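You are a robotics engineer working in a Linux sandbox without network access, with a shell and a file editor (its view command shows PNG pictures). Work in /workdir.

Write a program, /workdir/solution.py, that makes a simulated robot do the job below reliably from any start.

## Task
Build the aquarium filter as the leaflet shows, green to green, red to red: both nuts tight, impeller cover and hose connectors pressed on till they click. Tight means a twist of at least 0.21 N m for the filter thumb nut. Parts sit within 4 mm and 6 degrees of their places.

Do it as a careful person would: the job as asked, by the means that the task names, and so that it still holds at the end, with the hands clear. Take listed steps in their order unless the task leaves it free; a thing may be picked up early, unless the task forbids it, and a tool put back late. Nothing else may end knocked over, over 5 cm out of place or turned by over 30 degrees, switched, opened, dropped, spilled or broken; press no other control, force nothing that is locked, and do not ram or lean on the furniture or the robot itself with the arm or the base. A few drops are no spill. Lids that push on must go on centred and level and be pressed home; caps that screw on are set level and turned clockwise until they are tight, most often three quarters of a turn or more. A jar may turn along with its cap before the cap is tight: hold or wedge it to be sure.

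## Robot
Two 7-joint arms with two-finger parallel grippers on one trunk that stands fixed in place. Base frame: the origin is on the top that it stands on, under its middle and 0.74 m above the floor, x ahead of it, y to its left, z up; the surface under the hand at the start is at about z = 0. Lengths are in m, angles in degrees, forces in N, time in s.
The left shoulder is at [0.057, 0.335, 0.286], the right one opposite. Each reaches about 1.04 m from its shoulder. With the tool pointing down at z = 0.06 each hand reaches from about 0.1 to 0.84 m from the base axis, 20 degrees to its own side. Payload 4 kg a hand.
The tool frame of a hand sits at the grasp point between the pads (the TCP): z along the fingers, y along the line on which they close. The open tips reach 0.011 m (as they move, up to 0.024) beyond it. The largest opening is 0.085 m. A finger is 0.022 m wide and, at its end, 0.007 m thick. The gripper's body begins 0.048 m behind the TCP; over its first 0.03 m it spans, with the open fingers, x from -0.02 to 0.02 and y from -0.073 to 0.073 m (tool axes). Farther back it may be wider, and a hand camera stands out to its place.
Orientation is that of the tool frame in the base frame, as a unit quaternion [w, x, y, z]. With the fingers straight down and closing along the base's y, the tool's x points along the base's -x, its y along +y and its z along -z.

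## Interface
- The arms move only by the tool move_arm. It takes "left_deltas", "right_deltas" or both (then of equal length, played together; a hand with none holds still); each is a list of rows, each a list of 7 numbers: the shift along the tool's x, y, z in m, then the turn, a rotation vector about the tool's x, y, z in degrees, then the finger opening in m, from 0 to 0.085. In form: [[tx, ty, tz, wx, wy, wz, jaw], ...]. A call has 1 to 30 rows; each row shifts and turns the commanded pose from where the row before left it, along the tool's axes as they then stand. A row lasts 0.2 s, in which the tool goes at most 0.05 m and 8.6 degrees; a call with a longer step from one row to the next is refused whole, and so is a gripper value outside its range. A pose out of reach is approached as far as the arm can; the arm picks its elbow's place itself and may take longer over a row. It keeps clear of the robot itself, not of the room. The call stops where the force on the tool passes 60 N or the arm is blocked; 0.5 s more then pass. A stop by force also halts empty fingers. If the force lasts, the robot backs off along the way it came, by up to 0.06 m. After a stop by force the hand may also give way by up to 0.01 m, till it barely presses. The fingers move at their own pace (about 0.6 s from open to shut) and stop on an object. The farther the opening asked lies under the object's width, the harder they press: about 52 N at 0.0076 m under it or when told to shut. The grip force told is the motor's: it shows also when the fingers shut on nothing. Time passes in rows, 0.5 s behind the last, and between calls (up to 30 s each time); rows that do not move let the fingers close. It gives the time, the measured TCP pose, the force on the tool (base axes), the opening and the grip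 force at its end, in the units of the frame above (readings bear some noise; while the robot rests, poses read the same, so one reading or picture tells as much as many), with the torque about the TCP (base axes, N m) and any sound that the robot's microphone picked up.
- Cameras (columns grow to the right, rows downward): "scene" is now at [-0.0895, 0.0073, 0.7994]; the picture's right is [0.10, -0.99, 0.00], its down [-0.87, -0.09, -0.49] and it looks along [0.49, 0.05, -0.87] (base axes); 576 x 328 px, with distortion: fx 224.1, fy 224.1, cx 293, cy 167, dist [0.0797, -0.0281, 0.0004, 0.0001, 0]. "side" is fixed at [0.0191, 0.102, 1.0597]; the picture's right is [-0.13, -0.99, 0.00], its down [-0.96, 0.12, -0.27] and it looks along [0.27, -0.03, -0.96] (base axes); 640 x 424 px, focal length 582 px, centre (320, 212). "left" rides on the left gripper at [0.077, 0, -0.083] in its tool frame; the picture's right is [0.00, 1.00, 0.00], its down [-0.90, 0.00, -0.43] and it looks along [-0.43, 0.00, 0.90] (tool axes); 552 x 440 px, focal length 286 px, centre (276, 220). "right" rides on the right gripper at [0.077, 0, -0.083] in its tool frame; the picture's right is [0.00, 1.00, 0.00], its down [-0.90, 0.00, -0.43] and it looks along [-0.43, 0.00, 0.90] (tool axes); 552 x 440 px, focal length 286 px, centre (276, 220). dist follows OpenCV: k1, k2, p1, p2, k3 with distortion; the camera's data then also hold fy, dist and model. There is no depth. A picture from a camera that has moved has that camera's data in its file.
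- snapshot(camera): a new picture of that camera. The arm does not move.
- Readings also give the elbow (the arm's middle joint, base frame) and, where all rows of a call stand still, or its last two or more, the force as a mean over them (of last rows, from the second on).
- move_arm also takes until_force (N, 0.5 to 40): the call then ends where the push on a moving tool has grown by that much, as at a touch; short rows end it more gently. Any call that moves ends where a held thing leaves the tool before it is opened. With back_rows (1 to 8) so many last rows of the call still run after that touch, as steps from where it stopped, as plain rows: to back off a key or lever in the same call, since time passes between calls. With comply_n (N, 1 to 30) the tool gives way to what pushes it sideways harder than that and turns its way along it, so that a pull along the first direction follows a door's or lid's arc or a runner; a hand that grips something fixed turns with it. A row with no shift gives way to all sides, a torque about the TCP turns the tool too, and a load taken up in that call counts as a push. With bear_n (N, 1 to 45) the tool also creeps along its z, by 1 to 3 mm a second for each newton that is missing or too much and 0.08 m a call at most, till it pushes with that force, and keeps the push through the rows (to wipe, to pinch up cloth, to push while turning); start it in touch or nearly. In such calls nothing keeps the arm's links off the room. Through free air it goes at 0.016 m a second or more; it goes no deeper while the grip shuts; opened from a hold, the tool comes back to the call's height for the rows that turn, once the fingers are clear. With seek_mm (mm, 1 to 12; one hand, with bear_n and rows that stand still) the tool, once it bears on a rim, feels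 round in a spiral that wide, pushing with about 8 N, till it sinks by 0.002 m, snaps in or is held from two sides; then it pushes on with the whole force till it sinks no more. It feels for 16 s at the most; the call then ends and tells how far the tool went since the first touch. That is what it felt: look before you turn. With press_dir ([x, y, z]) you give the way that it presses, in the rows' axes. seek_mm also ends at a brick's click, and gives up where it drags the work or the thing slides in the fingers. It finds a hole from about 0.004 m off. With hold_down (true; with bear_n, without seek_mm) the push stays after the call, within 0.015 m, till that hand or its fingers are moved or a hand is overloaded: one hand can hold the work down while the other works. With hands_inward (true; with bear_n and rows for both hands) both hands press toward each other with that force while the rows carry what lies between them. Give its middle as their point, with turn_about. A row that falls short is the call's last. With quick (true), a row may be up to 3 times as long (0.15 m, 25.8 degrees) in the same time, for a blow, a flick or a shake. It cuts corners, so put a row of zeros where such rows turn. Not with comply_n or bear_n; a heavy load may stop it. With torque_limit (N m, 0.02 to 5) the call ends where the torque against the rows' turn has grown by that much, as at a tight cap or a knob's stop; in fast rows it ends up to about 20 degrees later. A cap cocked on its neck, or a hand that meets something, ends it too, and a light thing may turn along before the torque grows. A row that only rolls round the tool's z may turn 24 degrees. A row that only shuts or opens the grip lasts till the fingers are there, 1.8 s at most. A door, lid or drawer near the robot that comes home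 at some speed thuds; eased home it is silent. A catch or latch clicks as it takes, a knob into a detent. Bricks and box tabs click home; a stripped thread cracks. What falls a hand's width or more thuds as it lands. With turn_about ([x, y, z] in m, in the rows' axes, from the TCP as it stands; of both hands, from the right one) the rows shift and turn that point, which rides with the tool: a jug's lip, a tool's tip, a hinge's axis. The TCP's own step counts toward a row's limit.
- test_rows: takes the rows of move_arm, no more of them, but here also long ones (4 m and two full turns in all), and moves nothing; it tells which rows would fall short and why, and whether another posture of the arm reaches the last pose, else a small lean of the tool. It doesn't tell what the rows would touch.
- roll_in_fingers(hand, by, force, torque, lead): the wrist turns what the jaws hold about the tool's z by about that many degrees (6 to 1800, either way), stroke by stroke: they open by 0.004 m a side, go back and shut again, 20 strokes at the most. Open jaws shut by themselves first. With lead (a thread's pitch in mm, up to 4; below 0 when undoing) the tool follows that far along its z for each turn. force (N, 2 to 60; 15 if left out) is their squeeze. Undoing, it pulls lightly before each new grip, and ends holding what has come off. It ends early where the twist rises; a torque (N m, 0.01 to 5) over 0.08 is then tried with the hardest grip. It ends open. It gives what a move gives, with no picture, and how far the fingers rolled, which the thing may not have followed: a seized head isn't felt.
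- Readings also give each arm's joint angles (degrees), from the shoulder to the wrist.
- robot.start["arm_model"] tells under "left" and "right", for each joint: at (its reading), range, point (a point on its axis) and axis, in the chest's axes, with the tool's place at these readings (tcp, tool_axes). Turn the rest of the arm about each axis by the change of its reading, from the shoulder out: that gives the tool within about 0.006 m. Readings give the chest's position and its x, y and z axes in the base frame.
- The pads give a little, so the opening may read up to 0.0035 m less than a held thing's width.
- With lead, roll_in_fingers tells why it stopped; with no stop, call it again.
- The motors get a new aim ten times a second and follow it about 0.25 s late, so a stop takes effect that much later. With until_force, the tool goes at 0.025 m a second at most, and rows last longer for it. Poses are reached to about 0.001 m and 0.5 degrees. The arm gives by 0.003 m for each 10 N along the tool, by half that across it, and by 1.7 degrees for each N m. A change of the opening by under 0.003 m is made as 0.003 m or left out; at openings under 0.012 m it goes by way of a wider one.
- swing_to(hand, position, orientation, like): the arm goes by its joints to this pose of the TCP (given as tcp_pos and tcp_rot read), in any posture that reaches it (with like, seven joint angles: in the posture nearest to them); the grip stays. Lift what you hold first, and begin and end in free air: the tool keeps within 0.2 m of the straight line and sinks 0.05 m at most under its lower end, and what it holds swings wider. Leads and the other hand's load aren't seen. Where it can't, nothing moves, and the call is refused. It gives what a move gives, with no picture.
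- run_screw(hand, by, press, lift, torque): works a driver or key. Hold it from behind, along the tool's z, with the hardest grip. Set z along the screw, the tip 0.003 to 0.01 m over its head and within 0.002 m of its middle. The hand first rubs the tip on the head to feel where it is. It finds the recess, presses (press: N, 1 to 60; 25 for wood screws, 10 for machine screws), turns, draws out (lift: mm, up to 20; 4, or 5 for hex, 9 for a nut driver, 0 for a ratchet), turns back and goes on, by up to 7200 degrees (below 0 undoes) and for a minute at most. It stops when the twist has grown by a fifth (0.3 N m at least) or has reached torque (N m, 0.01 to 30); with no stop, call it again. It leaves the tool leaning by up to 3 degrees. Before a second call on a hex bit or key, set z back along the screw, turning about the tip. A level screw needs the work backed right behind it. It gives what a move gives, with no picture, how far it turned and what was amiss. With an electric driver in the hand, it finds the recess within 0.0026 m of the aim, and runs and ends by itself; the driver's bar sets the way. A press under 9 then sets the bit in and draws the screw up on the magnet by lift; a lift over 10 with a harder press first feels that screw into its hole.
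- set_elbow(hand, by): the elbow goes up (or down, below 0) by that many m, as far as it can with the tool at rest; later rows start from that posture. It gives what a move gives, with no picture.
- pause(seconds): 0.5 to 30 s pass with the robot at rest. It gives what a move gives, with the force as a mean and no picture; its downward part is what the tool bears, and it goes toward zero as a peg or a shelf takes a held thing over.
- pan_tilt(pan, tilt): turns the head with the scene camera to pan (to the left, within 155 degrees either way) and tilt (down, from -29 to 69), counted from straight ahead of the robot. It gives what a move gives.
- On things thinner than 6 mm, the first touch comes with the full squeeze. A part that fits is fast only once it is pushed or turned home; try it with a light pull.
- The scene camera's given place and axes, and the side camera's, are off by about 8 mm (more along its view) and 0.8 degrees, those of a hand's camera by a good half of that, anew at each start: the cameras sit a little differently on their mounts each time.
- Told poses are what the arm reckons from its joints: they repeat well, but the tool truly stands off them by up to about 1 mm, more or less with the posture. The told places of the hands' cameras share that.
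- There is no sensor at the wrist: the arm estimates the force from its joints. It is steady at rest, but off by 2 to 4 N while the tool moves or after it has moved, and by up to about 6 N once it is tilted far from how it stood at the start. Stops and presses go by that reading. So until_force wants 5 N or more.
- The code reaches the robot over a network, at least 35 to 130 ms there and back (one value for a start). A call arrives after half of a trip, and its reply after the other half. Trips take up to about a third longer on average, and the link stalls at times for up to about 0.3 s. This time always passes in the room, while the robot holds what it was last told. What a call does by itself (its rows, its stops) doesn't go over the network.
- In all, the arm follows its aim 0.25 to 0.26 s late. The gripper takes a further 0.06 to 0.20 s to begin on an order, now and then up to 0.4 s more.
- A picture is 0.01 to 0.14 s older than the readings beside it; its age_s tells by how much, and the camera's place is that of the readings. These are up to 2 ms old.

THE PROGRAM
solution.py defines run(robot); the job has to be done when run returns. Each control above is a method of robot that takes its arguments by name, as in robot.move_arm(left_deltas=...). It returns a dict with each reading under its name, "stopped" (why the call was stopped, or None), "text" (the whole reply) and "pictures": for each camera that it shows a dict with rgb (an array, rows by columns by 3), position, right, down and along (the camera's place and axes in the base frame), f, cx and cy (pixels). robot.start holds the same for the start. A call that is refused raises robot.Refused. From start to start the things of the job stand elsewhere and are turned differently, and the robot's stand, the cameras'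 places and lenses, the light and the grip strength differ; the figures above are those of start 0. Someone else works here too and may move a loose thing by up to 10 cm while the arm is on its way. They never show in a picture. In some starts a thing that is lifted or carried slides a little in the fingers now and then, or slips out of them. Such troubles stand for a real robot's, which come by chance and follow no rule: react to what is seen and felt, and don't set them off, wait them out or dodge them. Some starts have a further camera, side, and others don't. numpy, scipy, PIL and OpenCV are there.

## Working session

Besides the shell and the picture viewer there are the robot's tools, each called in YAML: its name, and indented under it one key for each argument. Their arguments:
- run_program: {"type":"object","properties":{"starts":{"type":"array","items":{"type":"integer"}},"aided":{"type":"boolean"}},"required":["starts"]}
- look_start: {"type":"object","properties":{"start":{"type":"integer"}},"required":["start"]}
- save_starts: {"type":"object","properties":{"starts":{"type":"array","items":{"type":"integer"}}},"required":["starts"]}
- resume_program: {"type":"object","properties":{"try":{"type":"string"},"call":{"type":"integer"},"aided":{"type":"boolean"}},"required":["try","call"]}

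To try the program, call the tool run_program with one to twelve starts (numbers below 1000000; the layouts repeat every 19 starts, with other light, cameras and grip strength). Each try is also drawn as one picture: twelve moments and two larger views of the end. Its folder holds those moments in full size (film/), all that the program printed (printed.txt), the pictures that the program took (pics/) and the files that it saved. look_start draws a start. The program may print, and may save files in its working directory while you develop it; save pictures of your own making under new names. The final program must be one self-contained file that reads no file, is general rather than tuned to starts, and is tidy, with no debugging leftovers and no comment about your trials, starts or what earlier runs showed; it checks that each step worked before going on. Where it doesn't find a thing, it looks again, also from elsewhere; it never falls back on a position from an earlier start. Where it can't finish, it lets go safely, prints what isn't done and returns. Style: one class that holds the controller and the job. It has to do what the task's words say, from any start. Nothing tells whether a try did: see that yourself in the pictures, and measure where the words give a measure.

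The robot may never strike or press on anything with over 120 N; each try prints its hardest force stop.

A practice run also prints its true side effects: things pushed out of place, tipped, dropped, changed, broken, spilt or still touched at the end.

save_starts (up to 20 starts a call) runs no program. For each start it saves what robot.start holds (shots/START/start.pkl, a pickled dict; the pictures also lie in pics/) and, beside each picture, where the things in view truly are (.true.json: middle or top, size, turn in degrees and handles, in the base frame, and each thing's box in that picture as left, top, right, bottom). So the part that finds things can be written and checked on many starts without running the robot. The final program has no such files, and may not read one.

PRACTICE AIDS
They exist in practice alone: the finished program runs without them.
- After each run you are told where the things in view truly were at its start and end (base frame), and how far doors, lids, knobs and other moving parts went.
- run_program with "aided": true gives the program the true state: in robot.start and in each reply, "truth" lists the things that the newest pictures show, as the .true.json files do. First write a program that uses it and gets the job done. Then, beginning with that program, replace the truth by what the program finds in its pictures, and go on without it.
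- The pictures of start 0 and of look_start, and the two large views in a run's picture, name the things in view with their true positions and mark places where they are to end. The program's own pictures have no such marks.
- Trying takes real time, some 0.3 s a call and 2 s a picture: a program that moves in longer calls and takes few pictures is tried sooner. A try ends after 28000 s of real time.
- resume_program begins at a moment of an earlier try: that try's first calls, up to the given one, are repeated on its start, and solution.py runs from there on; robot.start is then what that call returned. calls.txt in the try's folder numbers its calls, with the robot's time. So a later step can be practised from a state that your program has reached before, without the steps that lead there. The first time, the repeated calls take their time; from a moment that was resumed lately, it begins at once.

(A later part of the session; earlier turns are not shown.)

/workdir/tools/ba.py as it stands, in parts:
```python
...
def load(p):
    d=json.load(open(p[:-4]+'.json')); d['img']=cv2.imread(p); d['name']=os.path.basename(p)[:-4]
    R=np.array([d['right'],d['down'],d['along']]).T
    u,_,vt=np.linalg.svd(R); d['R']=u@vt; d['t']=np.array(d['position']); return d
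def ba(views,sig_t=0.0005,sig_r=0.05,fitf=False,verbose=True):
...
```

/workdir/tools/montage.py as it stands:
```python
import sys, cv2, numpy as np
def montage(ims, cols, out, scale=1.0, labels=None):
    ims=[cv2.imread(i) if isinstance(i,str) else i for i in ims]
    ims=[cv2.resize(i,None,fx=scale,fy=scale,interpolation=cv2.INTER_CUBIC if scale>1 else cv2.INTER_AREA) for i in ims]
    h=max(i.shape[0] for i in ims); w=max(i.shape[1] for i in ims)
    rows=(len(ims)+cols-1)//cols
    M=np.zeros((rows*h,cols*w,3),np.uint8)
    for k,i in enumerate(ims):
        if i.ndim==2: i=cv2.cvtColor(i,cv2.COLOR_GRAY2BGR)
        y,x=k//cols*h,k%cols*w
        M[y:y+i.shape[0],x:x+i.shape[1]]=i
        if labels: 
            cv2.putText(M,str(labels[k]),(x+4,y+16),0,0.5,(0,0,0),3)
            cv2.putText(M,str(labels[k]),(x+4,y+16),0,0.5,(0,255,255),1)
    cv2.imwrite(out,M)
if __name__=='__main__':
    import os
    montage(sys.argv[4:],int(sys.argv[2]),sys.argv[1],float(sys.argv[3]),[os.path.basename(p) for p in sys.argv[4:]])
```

```bash
cd /workdir && cut -c1-170 runs/003_start0/printed.txt | sed 's/F .* q/q/' | head -42; python3 - <<'E'
import sys; sys.path.insert(0,'tools')
from montage import *
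R='runs/003_start0/'
n='r_c1 r_c3 r_c4 r_c5 r_c6 r_c7 r_l0 r_l1 r_p1 r_p2 r_p3 r_p4'.split()
montage([R+f'x_{i}.png' for i in n],4,'view/a.png',0.9,n)
n='r_p5 l_s0 l_s1 l_s2 l_i0 l_f0 l_g0 l_g85y l_g40y l_g0y r_jaw40 r_jaw0'.split()
montage([R+f'x_{i}.png' for i in n],4,'view/b.png',0.9,n)
E
```

```text
left t 1.9 err mm [-0.1  0.3  0.1] deg [-0.34 -0.11 -0.  ] q [-93.6, 22.3, -94.6, 99.8, 22.1, 82.4, 175.6]
right t 3.3 err mm [0.2 0.2 0.2] deg [-0.26  0.05  0.19] q [17.1, 28.9, -29.7, 81.7, 31.1, 61.1, 125.8]
right t 4.8 err mm [-0.7  0.3 -0.3] deg [-0.38  0.05  0.17] q [36.0, 42.7, -27.1, 57.1, 35.5, 74.5, 118.2]
right t 6.6 err mm [-1.   0.7  0.6] deg [ 0.23 -0.34  0.  ] q [6.5, 17.2, -37.6, 85.6, 10.6, 80.5, 135.5]
right t 9.0 err mm [ 0.  -0.3  0.3] deg [ 0.   -0.21  0.  ] q [29.5, 38.3, -37.1, 77.2, 8.7, 78.4, 116.0]
right t 11.0 err mm [ 0.6 -0.   0.8] deg [ 0.  -0.1  0. ] q [20.9, 41.0, -35.9, 93.7, 12.1, 61.8, 121.8]
right t 12.8 err mm [ 0.6 -0.3  0.7] deg [ 0.  -0.1  0. ] q [29.0, 46.2, -35.1, 82.8, 12.8, 66.3, 117.1]
right t 14.0 err mm [-0.2 -1.1 -0.1] deg [-0.23 -0.1   0.03] q [36.8, 52.2, -34.1, 69.4, 13.5, 72.4, 113.8]
right t 16.9 err mm [ 0.4 -0.3  0.5] deg [-0.09  0.03 -0.06] q [31.5, 29.4, -40.9, 108.0, 32.9, 44.5, 135.1]
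right t 18.7 err mm [0.5 0.  0.1] deg [ 0.16 -0.1   0.24] q [1.1, 41.5, -69.9, 115.2, 48.1, 48.7, 175.2]
right t 20.4 err mm [-0.2 -0.2 -0.4] deg [-0.35  0.09  0.07] q [39.0, 57.6, -59.6, 69.5, 46.8, 93.4, 175.4]
right t 22.1 err mm [-22.1  42.5 -22.2] deg [-13.36  -5.67 -25.52] q [25.9, 81.5, -112.2, 83.7, 80.5, 117.3, 175.4]
right t 23.8 err mm [ 0.1 -0.5  0.5] deg [ 0.24 -0.08  0.16] q [-6.6, 60.8, -117.4, 96.2, 55.9, 110.0, 166.9]
right t 25.2 err mm [-0.6 -0.8  0.1] deg [-0.26  0.31  0.19] q [-10.4, 82.2, -111.3, 101.5, 78.0, 99.8, 175.6]
right t 27.1 err mm [-0.2 -0.4 -0.3] deg [-0.21 -0.03  0.19] q [-7.7, 75.2, -105.6, 108.9, 78.9, 94.8, 121.2]
right t 29.0 err mm [-0.2  0.1 -0.5] deg [-0.24  0.12 -0.22] q [-0.9, 77.0, -95.8, 87.6, 71.5, 96.6, 91.1]
right t 30.7 err mm [-0.3 -0.5  1.1] deg [ 0.11 -0.11 -0.11] q [-11.6, 51.6, -107.6, 96.0, 49.4, 99.7, 85.7]
right t 32.2 err mm [ 0.2 -1.   0.3] deg [ 0.11  0.24 -0.02] q [-25.6, 74.0, -98.5, 116.9, 56.2, 89.3, 87.6]
right t 34.6 err mm [ 26.7 -33.7  21.9] deg [ -7.06  16.05 -16.27] q [-12.9, 54.5, -87.1, 144.9, 84.8, 58.7, 74.3]
right t 35.9 err mm [ 0.7  0.2 -0.6] deg [0.05 0.04 0.49] q [-32.4, 56.2, -71.3, 141.4, 103.1, 43.7, 110.0]
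right t 39.3 err mm [ 0.1  0.1 -0.3] deg [ 0.22 -0.04  0.66] q [2.2, 34.0, -4.9, 125.9, 145.4, -29.6, 135.9]
right t 42.4 err mm [ 0.5 -0.6 -0.6] deg [0.29 0.22 0.2 ] q [78.7, 4.2, 68.9, 116.1, 175.2, -62.5, 102.5]
right t 45.3 err mm [-0.2  0.  -0.8] deg [-0.01 -0.06  0.33] q [18.4, 45.9, 0.1, 99.7, 175.5, -63.6, 175.0]
right t 46.8 err mm [35.9 30.6 -1.7] deg [ 0.26 -0.06  4.71] q [2.0, 36.7, -1.5, 125.8, 175.0, -46.8, 175.8]
right t 49.8 err mm [-13.3  -4.7 -36.2] deg [ 3.33  3.   12.42] q [18.4, 2.1, 7.4, 113.1, 175.9, -67.6, 93.1]
right t 54.2 err mm [ 0.7 -0.5 -0.4] deg [ 0.   -0.11  0.34] q [81.9, 32.6, 115.4, 110.6, 150.7, -85.4, 40.3]
left t 58.0 err mm [0.  0.2 0.9] deg [ 0.09 -0.08  0.13] q [20.6, 41.5, -51.9, 67.0, 50.0, 78.1, 110.0]
left t 60.2 err mm [ 0.6 -0.6 -0.3] deg [0.21 0.05 0.15] q [-4.9, 31.1, -58.6, 87.3, 44.6, 66.8, 118.1]
left t 62.9 err mm [ 0.3 -0.2 -0.2] deg [ 0.   -0.11  0.  ] q [-63.2, 13.9, -92.8, 101.6, 14.2, 79.3, 147.7]
left t 64.5 err mm [-0.2 -0.2 -0.1] deg [ 0.1   0.01 -0.13] q [-14.5, 33.7, -65.7, 105.3, 19.8, 71.6, 122.0]
left t 66.6 err mm [ 0.9 -0.1  0.1] deg [ 0.02  0.03 -0.07] q [-37.9, 26.0, -94.5, 126.8, 33.2, 55.3, 149.8]
left t 68.5 err mm [-0.  -0.1  0.1] deg [ 0.01  0.22 -0.05] q [-42.5, 35.4, -71.0, 123.6, 32.0, 64.7, 143.5]
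left t 70.7 err mm [ 6.9 -3.9  1.6] deg [1.98 4.14 7.79] q [-87.8, 35.0, -102.2, 145.1, 43.8, 42.6, 174.9]
left t 73.0 err mm [-3.5 -4.8  1. ] deg [1.34 0.73 8.21] q [-50.0, 101.5, -146.9, 135.6, 51.0, 117.5, 175.4]
left t 74.9 err mm [-0.2 -0.4  0.4] deg [0.09 0.07 0.18] q [-25.2, 66.0, -137.2, 112.8, 44.2, 117.5, 170.0]
left t 76.7 err mm [18.5  9.  33.9] deg [ 2.55 -1.73  8.14] q [-4.6, 99.6, -145.5, 139.6, 47.8, 114.2, 175.5]
left t 78.7 err mm [-0.2  0.1  0.4] deg [0.34 0.13 0.1 ] q [-25.3, 65.8, -136.9, 112.6, 44.2, 117.4, 170.2]
left t 79.8 err mm [-85.1 -16.5  73.9] deg [-0.09 -0.06 -5.84] q [-27.6, 73.3, -130.3, 113.2, 55.2, 117.5, 175.4]
left t 82.9 err mm [0.5 0.2 0.2] deg [ 0.   -0.27  0.34] q [-37.8, 60.4, -97.7, 110.2, 59.5, 86.6, 106.2]
left t 84.5 err mm [0.4 0.  0.7] deg [-0.11 -0.11  0.23] q [-43.6, 48.0, -114.5, 106.3, 42.9, 96.1, 104.9]
right t 86.8 err mm [-0.1 -0.5  0. ] deg [ 0.   -0.23  0.23] q [82.0, 48.8, 99.2, 93.3, 131.8, -94.6, 16.8]
left t 90.1 err mm [1.3 0.7 0.2] deg [-0.22 -0.07  0.22] q [-20.4, 86.8, -148.4, 103.2, 71.2, 90.1, 175.4]
```

View /workdir/view/a.png

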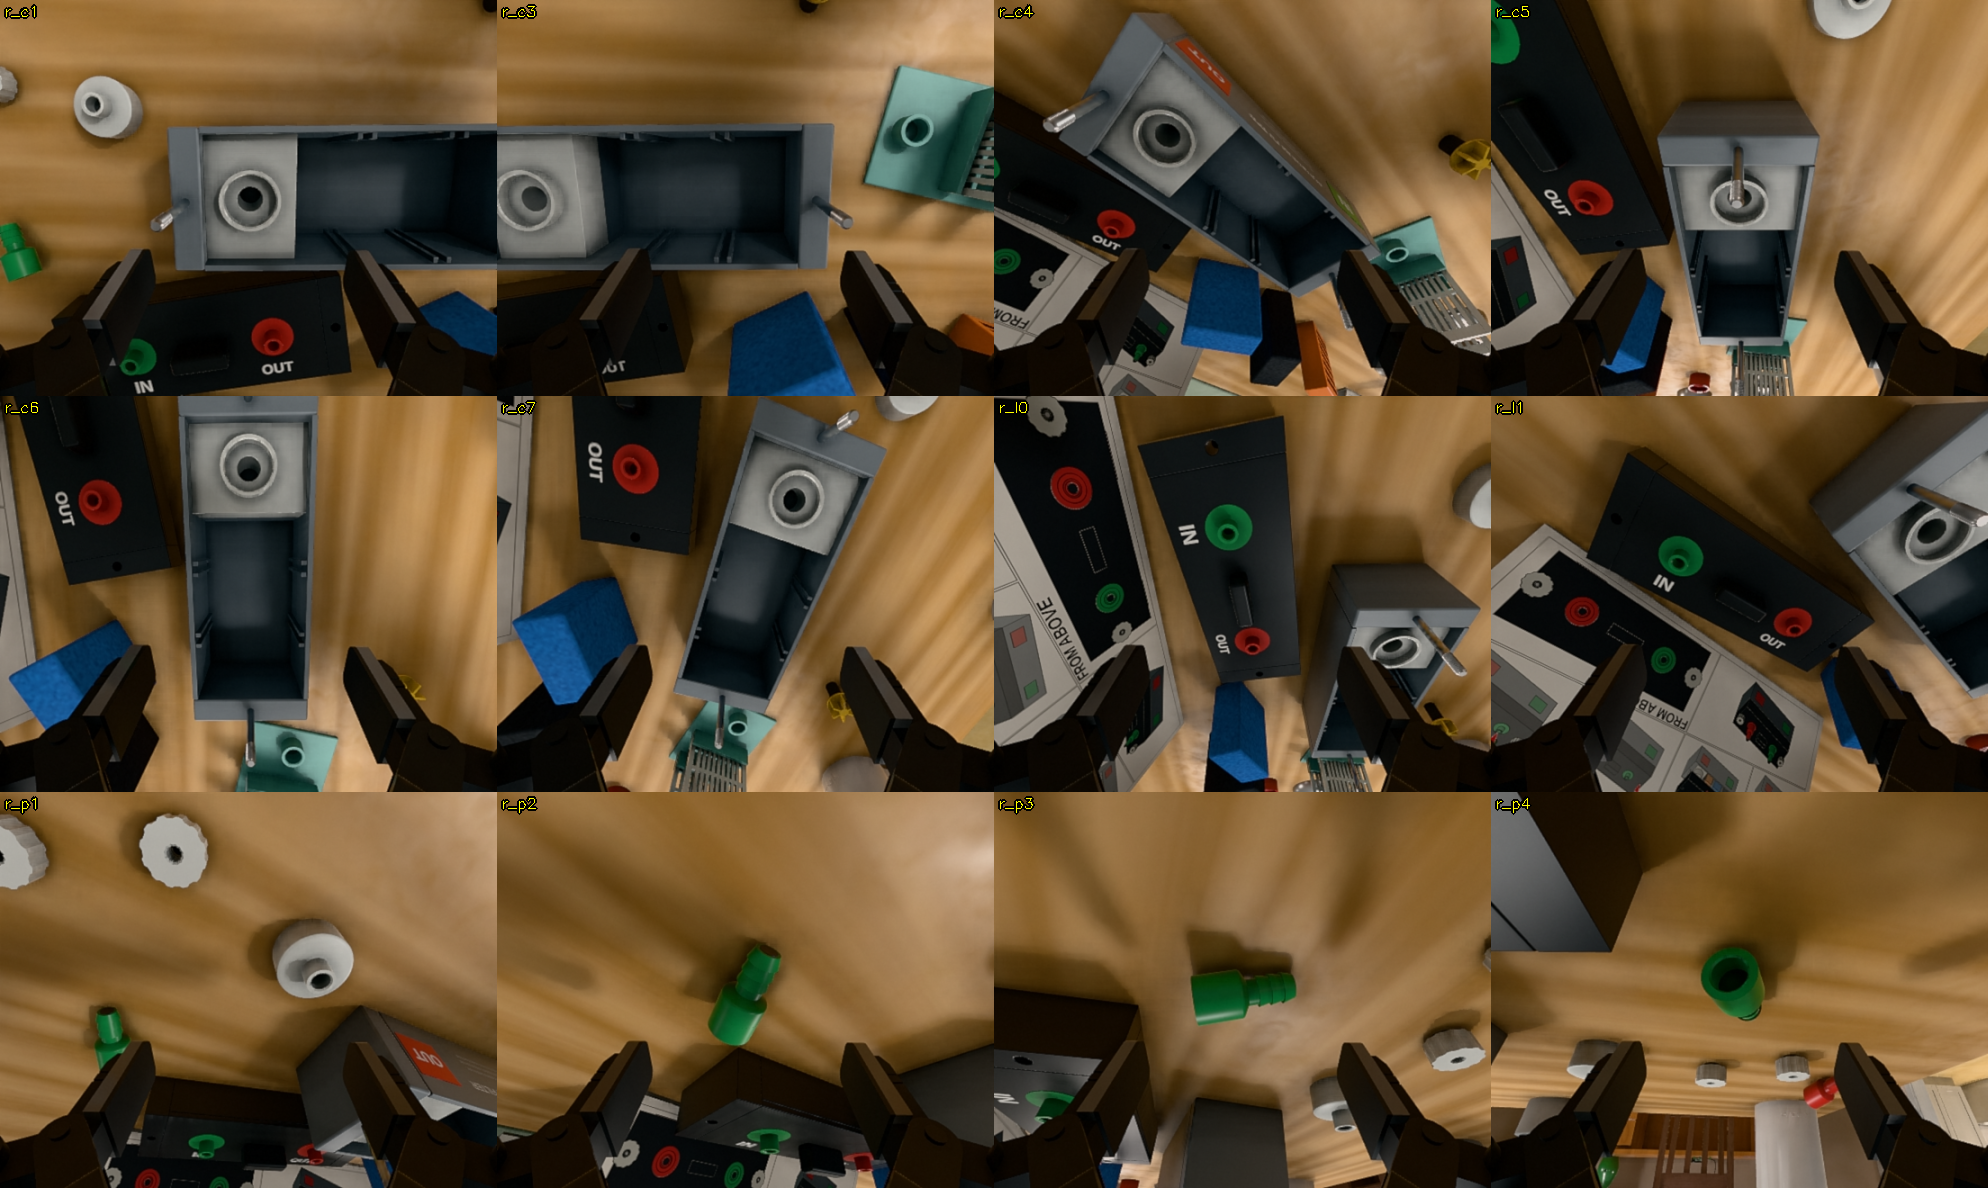

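View /workdir/view/b.png

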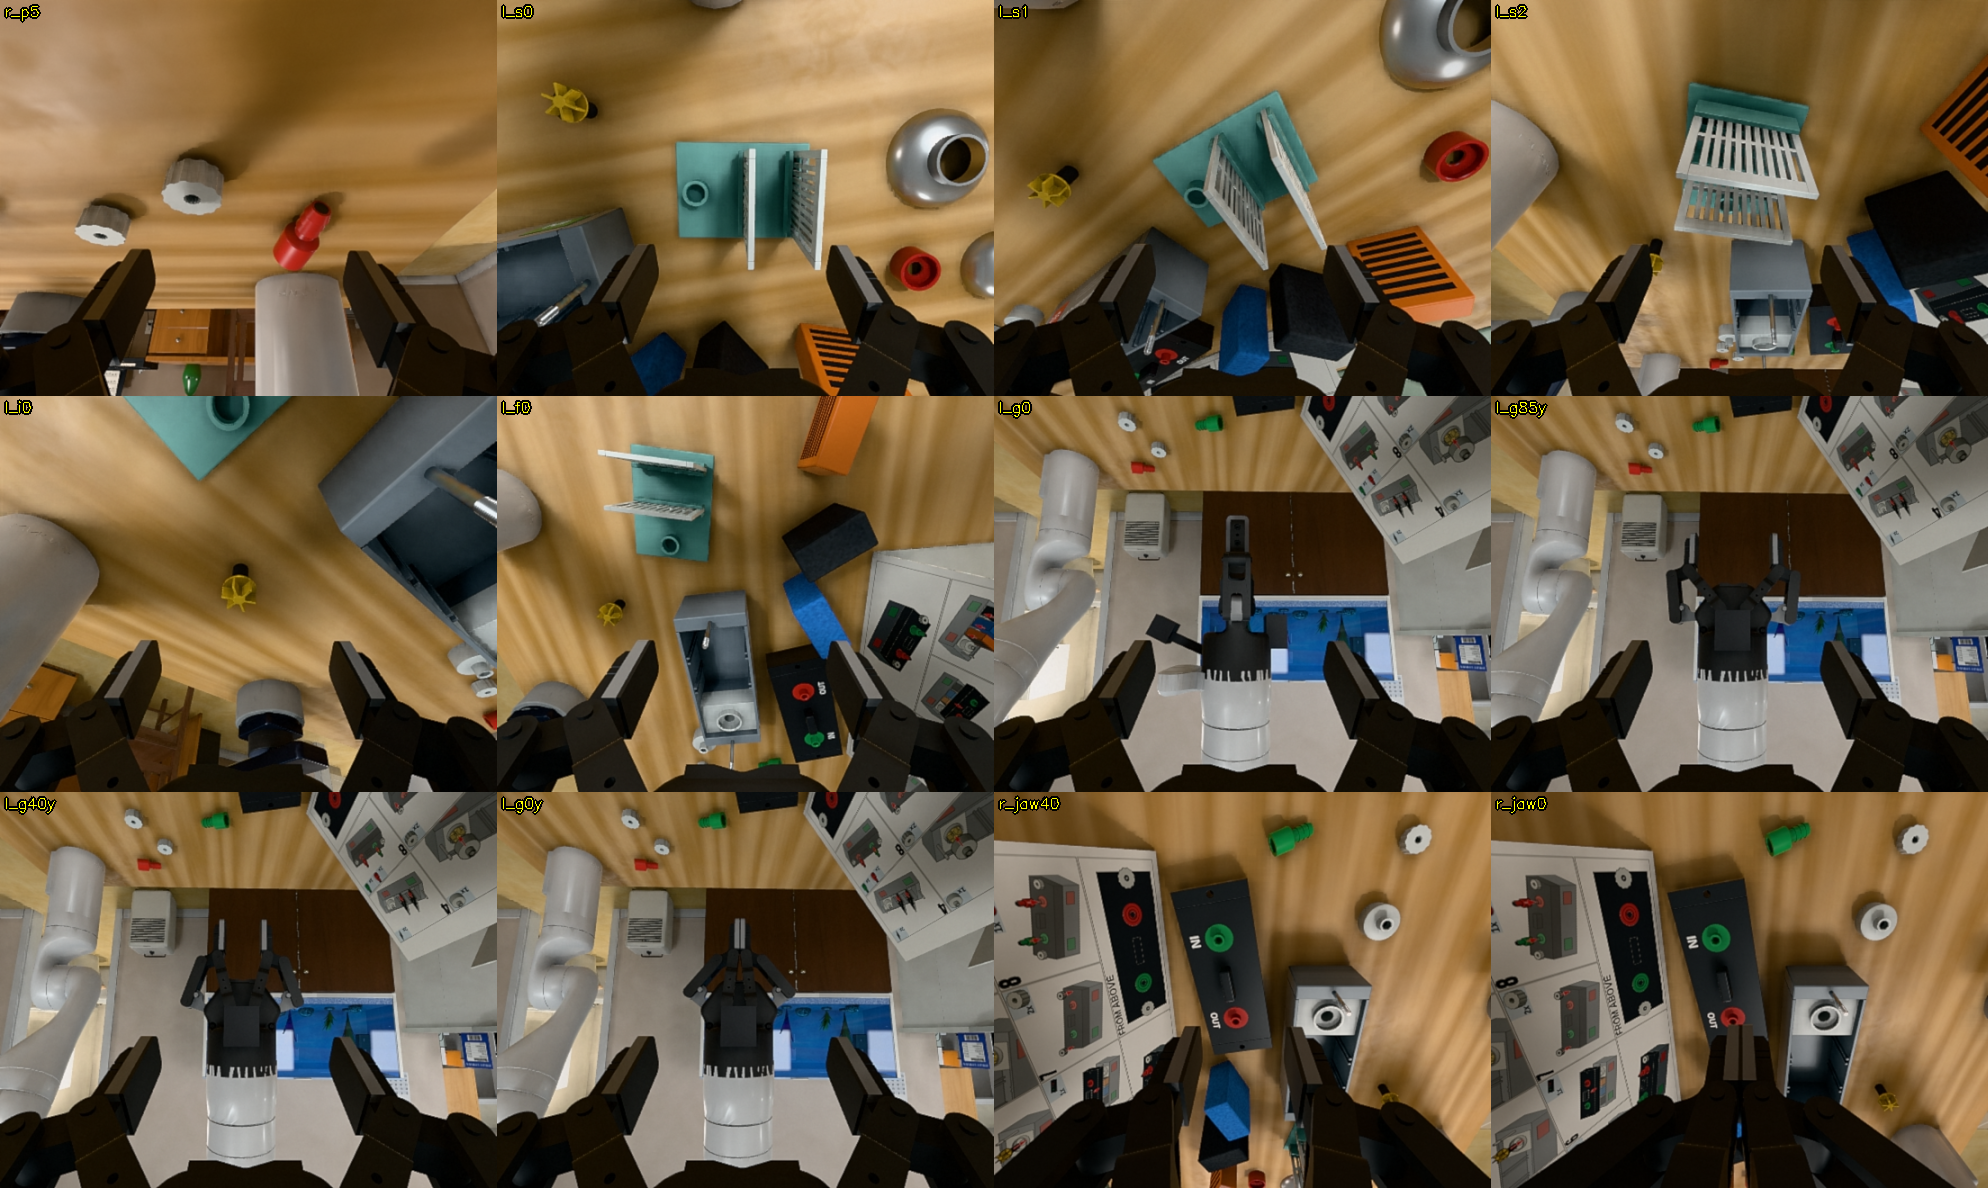

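```bash
cd /workdir && cat > tools/geo0.py <<'E'
import sys; sys.path.insert(0,'tools')
from ba import *
import pickle
A='runs/002_start0/x_%s.png'; B='runs/003_start0/x_%s.png'
VR=[load(A%n) for n in 'leaf0 leaf1 leaf2 leaf3 leaf4 leaf5 case_top case_r case_l case_front case_side lid cover nut green'.split()]+[load(p) for p in sorted(glob.glob(B%'r_*')) if 'jaw' not in p or 'jaw85' in p]
X,hr=ba(VR,verbose=False); print(np.round(hr[:3]*1e3,2),np.round(np.degrees(hr[3:6]),3))
print('table z',np.median(X[np.abs(X[:,2])<0.004,2]))
XL=X[(X[:,0]>0.53)&(X[:,2]>0.02)&(X[:,2]<0.25)&(X[:,0]<0.75)]
for it in range(5):
    c=np.linalg.lstsq(np.c_[XL[:,1:],np.ones(len(XL))],XL[:,0],rcond=None)[0]; e=np.abs(np.c_[XL[:,1:],np.ones(len(XL))]@c-XL[:,0]); XL=XL[e<3*np.median(e)]
print('leaflet x=',c)
VL=[load(A%n) for n in 'a stand imp carbon foams'.split()]+[load(p) for p in sorted(glob.glob(B%'l_*')) if 'l_g' not in p]
X,hl=ba(VL,verbose=False); print(np.round(hl[:3]*1e3,2),np.round(np.degrees(hl[3:6]),3))
print('table z',np.median(X[np.abs(X[:,2])<0.004,2]))
ex=[load(p) for p in sorted(glob.glob(B%'l_g*'))]
for v in ex: v['Rc']=v['R']@Rot.from_rotvec(hl[3:6]).as_matrix(); v['tc']=v['t']+v['R']@hl[:3]
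ex2=[load(p) for p in sorted(glob.glob(B%'r_jaw*'))]
for v in ex2: v['Rc']=v['R']@Rot.from_rotvec(hr[3:6]).as_matrix(); v['tc']=v['t']+v['R']@hr[:3]
for v in VR+VL: v.pop('kp'); v.pop('de')
pickle.dump({v['name'][2:]:v for v in ex2+VR+VL+ex},open('tools/geo0.pkl','wb'))
E
python3 tools/geo0.py
cat > tools/rect.py <<'E'
import pickle,sys,cv2,numpy as np
sys.path.insert(0,'/workdir/tools')
from montage import montage
V=pickle.load(open('/workdir/tools/geo0.pkl','rb'))
def rect(v,o,a,b,ra,rb,ppm=5,gain=1.0,grid=10):
    """plane through o spanned by a (right), b (up); ranges in mm"""
    A,B=np.meshgrid(np.arange(ra[0]*ppm,ra[1]*ppm)/ppm,np.arange(rb[1]*ppm,rb[0]*ppm,-1)/ppm)
    P=np.array(o)+A[...,None]*np.array(a)/1e3+B[...,None]*np.array(b)/1e3
    c=(P-v['tc'])@v['Rc']; uv=(c[...,:2]/c[...,2:]*v['f']+[275.5,219.5]).astype(np.float32)
    im=cv2.remap(v['img'],uv[...,0],uv[...,1],cv2.INTER_CUBIC)
    im=(255*(im/255.)**(1/gain)).astype(np.uint8); ov=im.copy()
    for x in range(-(-ra[0]//grid)*grid,ra[1],grid):
        cv2.line(ov,(int((x-ra[0])*ppm),0),(int((x-ra[0])*ppm),9999),(0,255,255),1); cv2.putText(im,str(x),(int((x-ra[0])*ppm)+2,im.shape[0]-3),0,0.35,(255,255,255),1)
    for y in range(-(-rb[0]//grid)*grid,rb[1],grid):
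        cv2.line(ov,(0,int((rb[1]-y)*ppm)),(9999,int((rb[1]-y)*ppm)),(0,255,255),1); cv2.putText(im,str(y),(2,int((rb[1]-y)*ppm)-2),0,0.35,(255,255,255),1)
    return cv2.addWeighted(im,0.75,ov,0.25,0)
def ax(yaw): 
    c,s=np.cos(np.radians(yaw)),np.sin(np.radians(yaw)); return np.array([c,s,0]),np.array([-s,c,0])
Z=np.array([0,0,1.])
E
python3 - <<'E'
import sys; sys.path.insert(0,'/workdir/tools')
from rect import *
u,w=ax(-89); o=np.array([0.309,0.071,0])
a=rect(V['r_c2'],o+0.07*Z,u,w,(-125,125),(-50,50),7,1.6)
b=rect(V['case_front'],o-w*0.045,u,Z,(-125,125),(-5,80),7,1.6)
c=rect(V['case_front'],o,u,Z,(-125,125),(55,125),7,1.6)
cv2.imwrite('/workdir/view/a.png',np.vstack([a,b,c]))
E
```

```text
[-0.46 -1.97  3.35] [-0.38  -0.445 -0.407]
table z 0.0005039717395276974
leaflet x= [0.00966829 0.57664403 0.52383053]
[  0.18  -0.62 -11.3 ] [ 0.176  0.557 -0.372]
table z 0.000985025530401724
```

View /workdir/view/a.png

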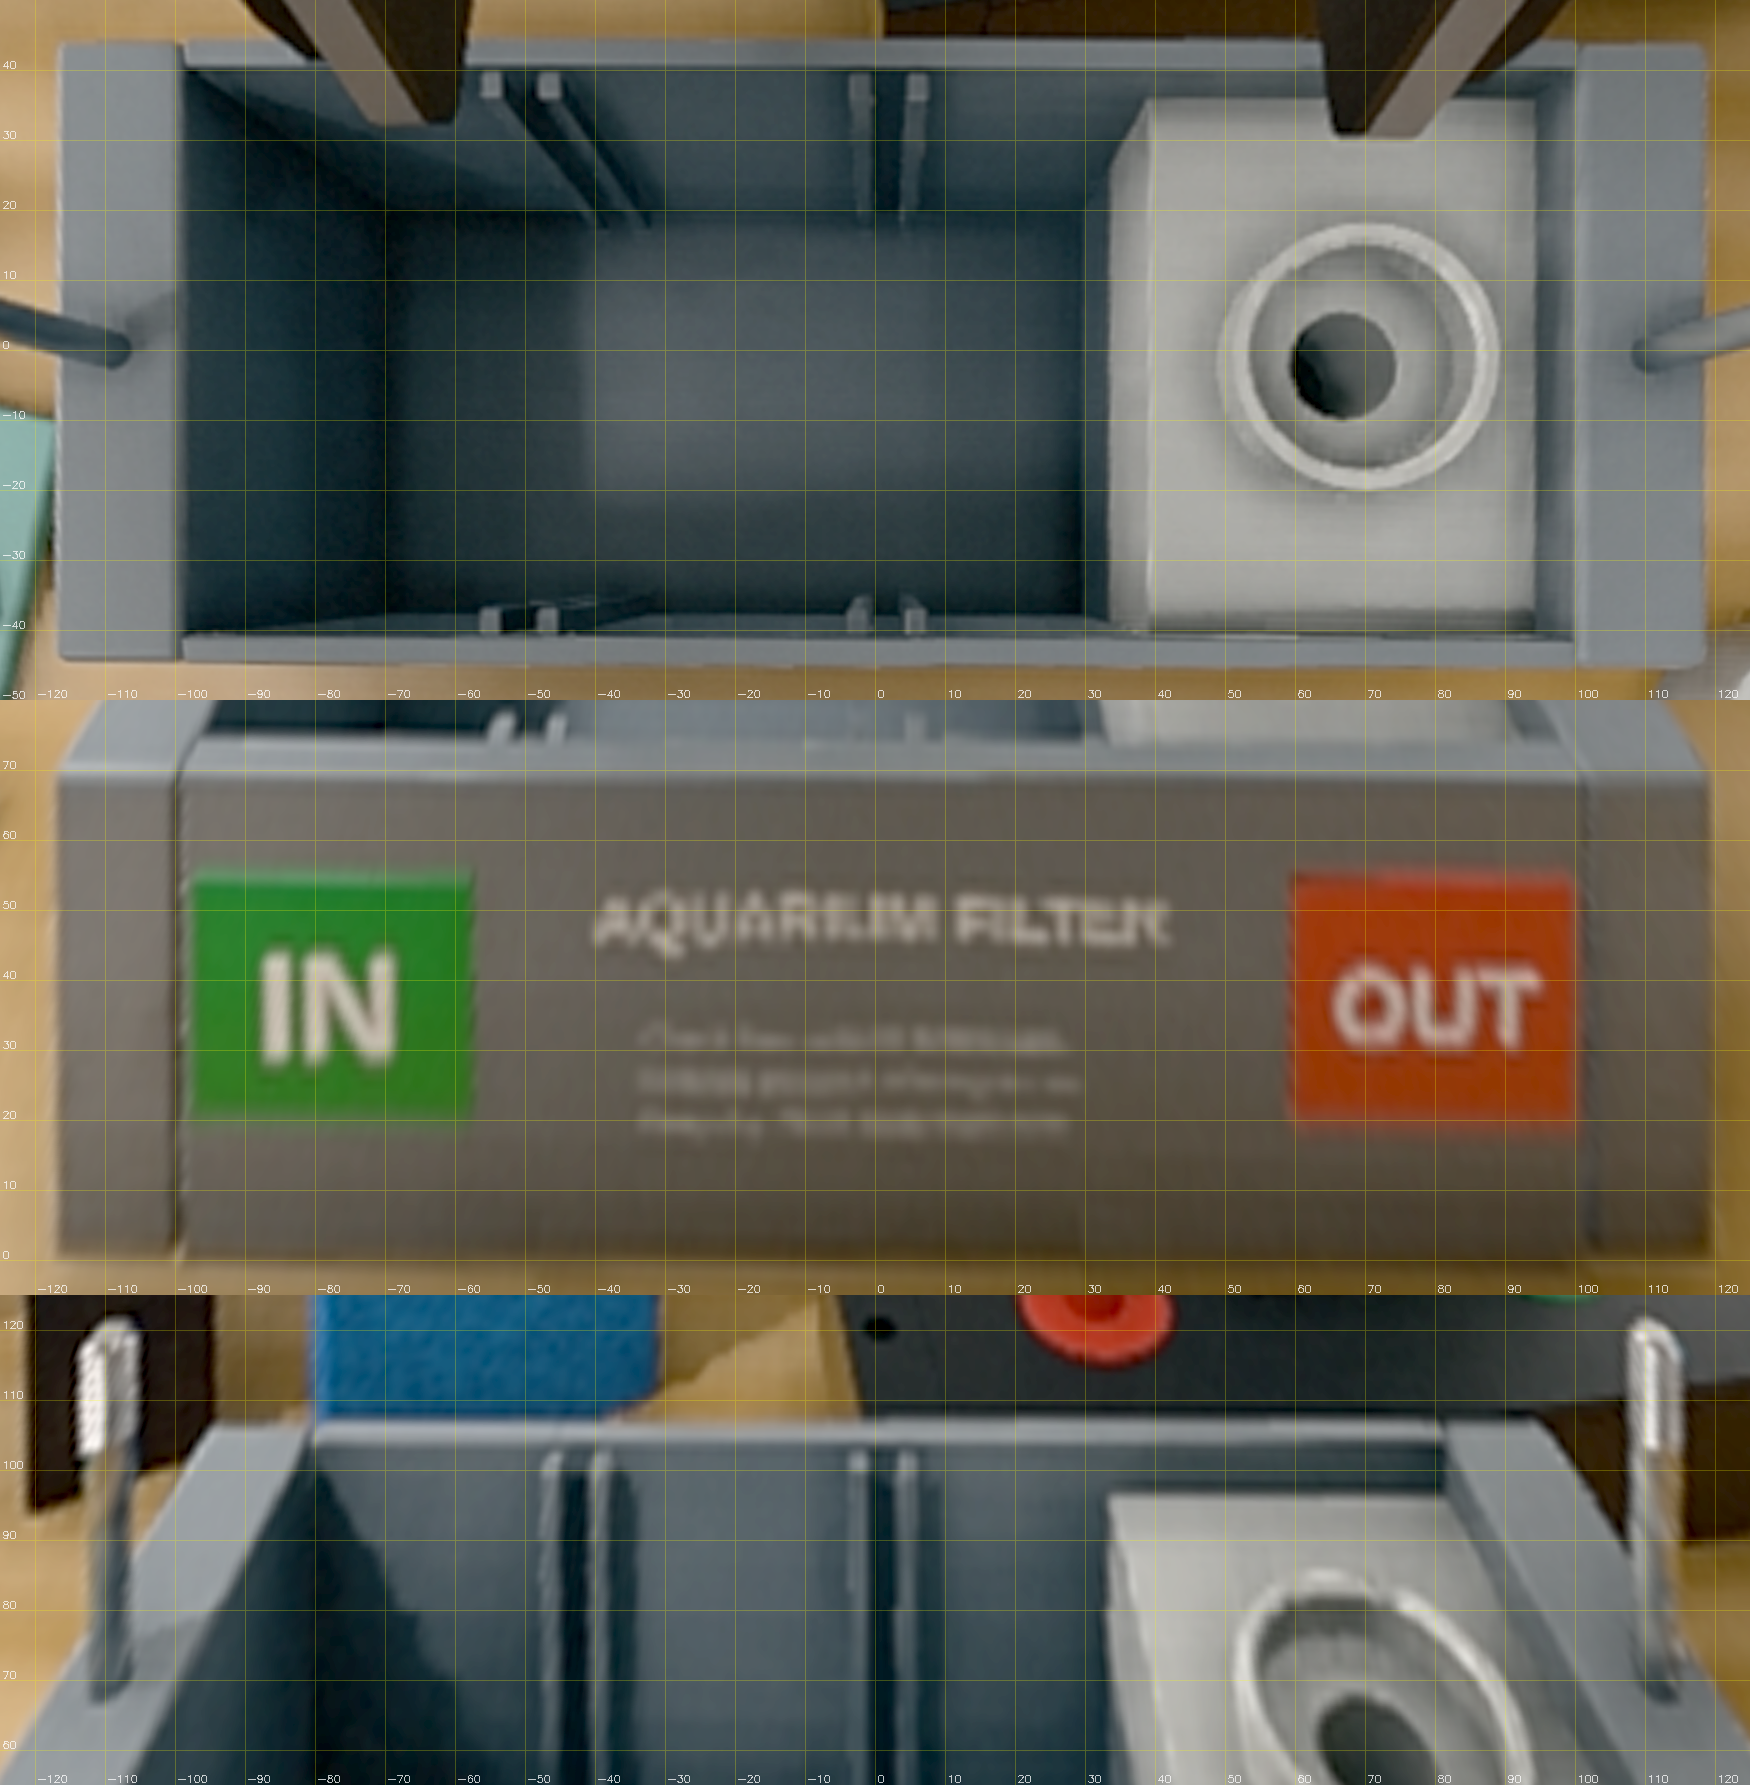

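```bash
cd /workdir && python3 - <<'E'
import sys; sys.path.insert(0,'/workdir/tools')
from rect import *
def stack(rows):
    w=max(sum(i.shape[1] for i in r) for r in rows); out=[]
    for r in rows:
        h=max(i.shape[0] for i in r); x=0; m=np.zeros((h,w,3),np.uint8)
        for i in r: m[:i.shape[0],x:x+i.shape[1]]=i; x+=i.shape[1]
        out.append(m)
    return np.vstack(out)
u,w=ax(100); o=np.array([0.44,-0.038,0])
a=rect(V['lid'],o+0.032*Z,u,w,(-125,125),(-50,50),6,2.2)
b=rect(V['r_p2'],o,u,Z,(-80,80),(20,65),6,2.2)
def side(n,c,ra,rb,ppm=9,g=1.3):
    v=V[n]; d=np.array(c)-v['tc']; yaw=np.degrees(np.arctan2(d[1],d[0])); u,w=ax(yaw)
    return rect(v,np.array([c[0],c[1],0]),-w,Z,ra,rb,ppm,g,5)
c=side('r_p1',[0.247,-0.112,0],(-28,28),(-15,50),7)
d=side('r_p5',[0.262,-0.269,0],(-20,20),(-15,35))
e=side('l_i0',[0.166,0.185,0],(-20,20),(-10,60),7)
u,w=ax(-158)
f=rect(V['r_p3'],np.array([0.367,-0.205,0.011]),u,w,(-30,30),(-20,20),9,1.3,5)
cv2.imwrite('/workdir/view/a.png',stack([[a],[b,f],[c,d,e,rect(V['imp'],np.array([0.166,0.185,0.043]),*ax(176),(-20,20),(-20,20),9,1.3,5)]]))
E
```

```text
(no output)
```

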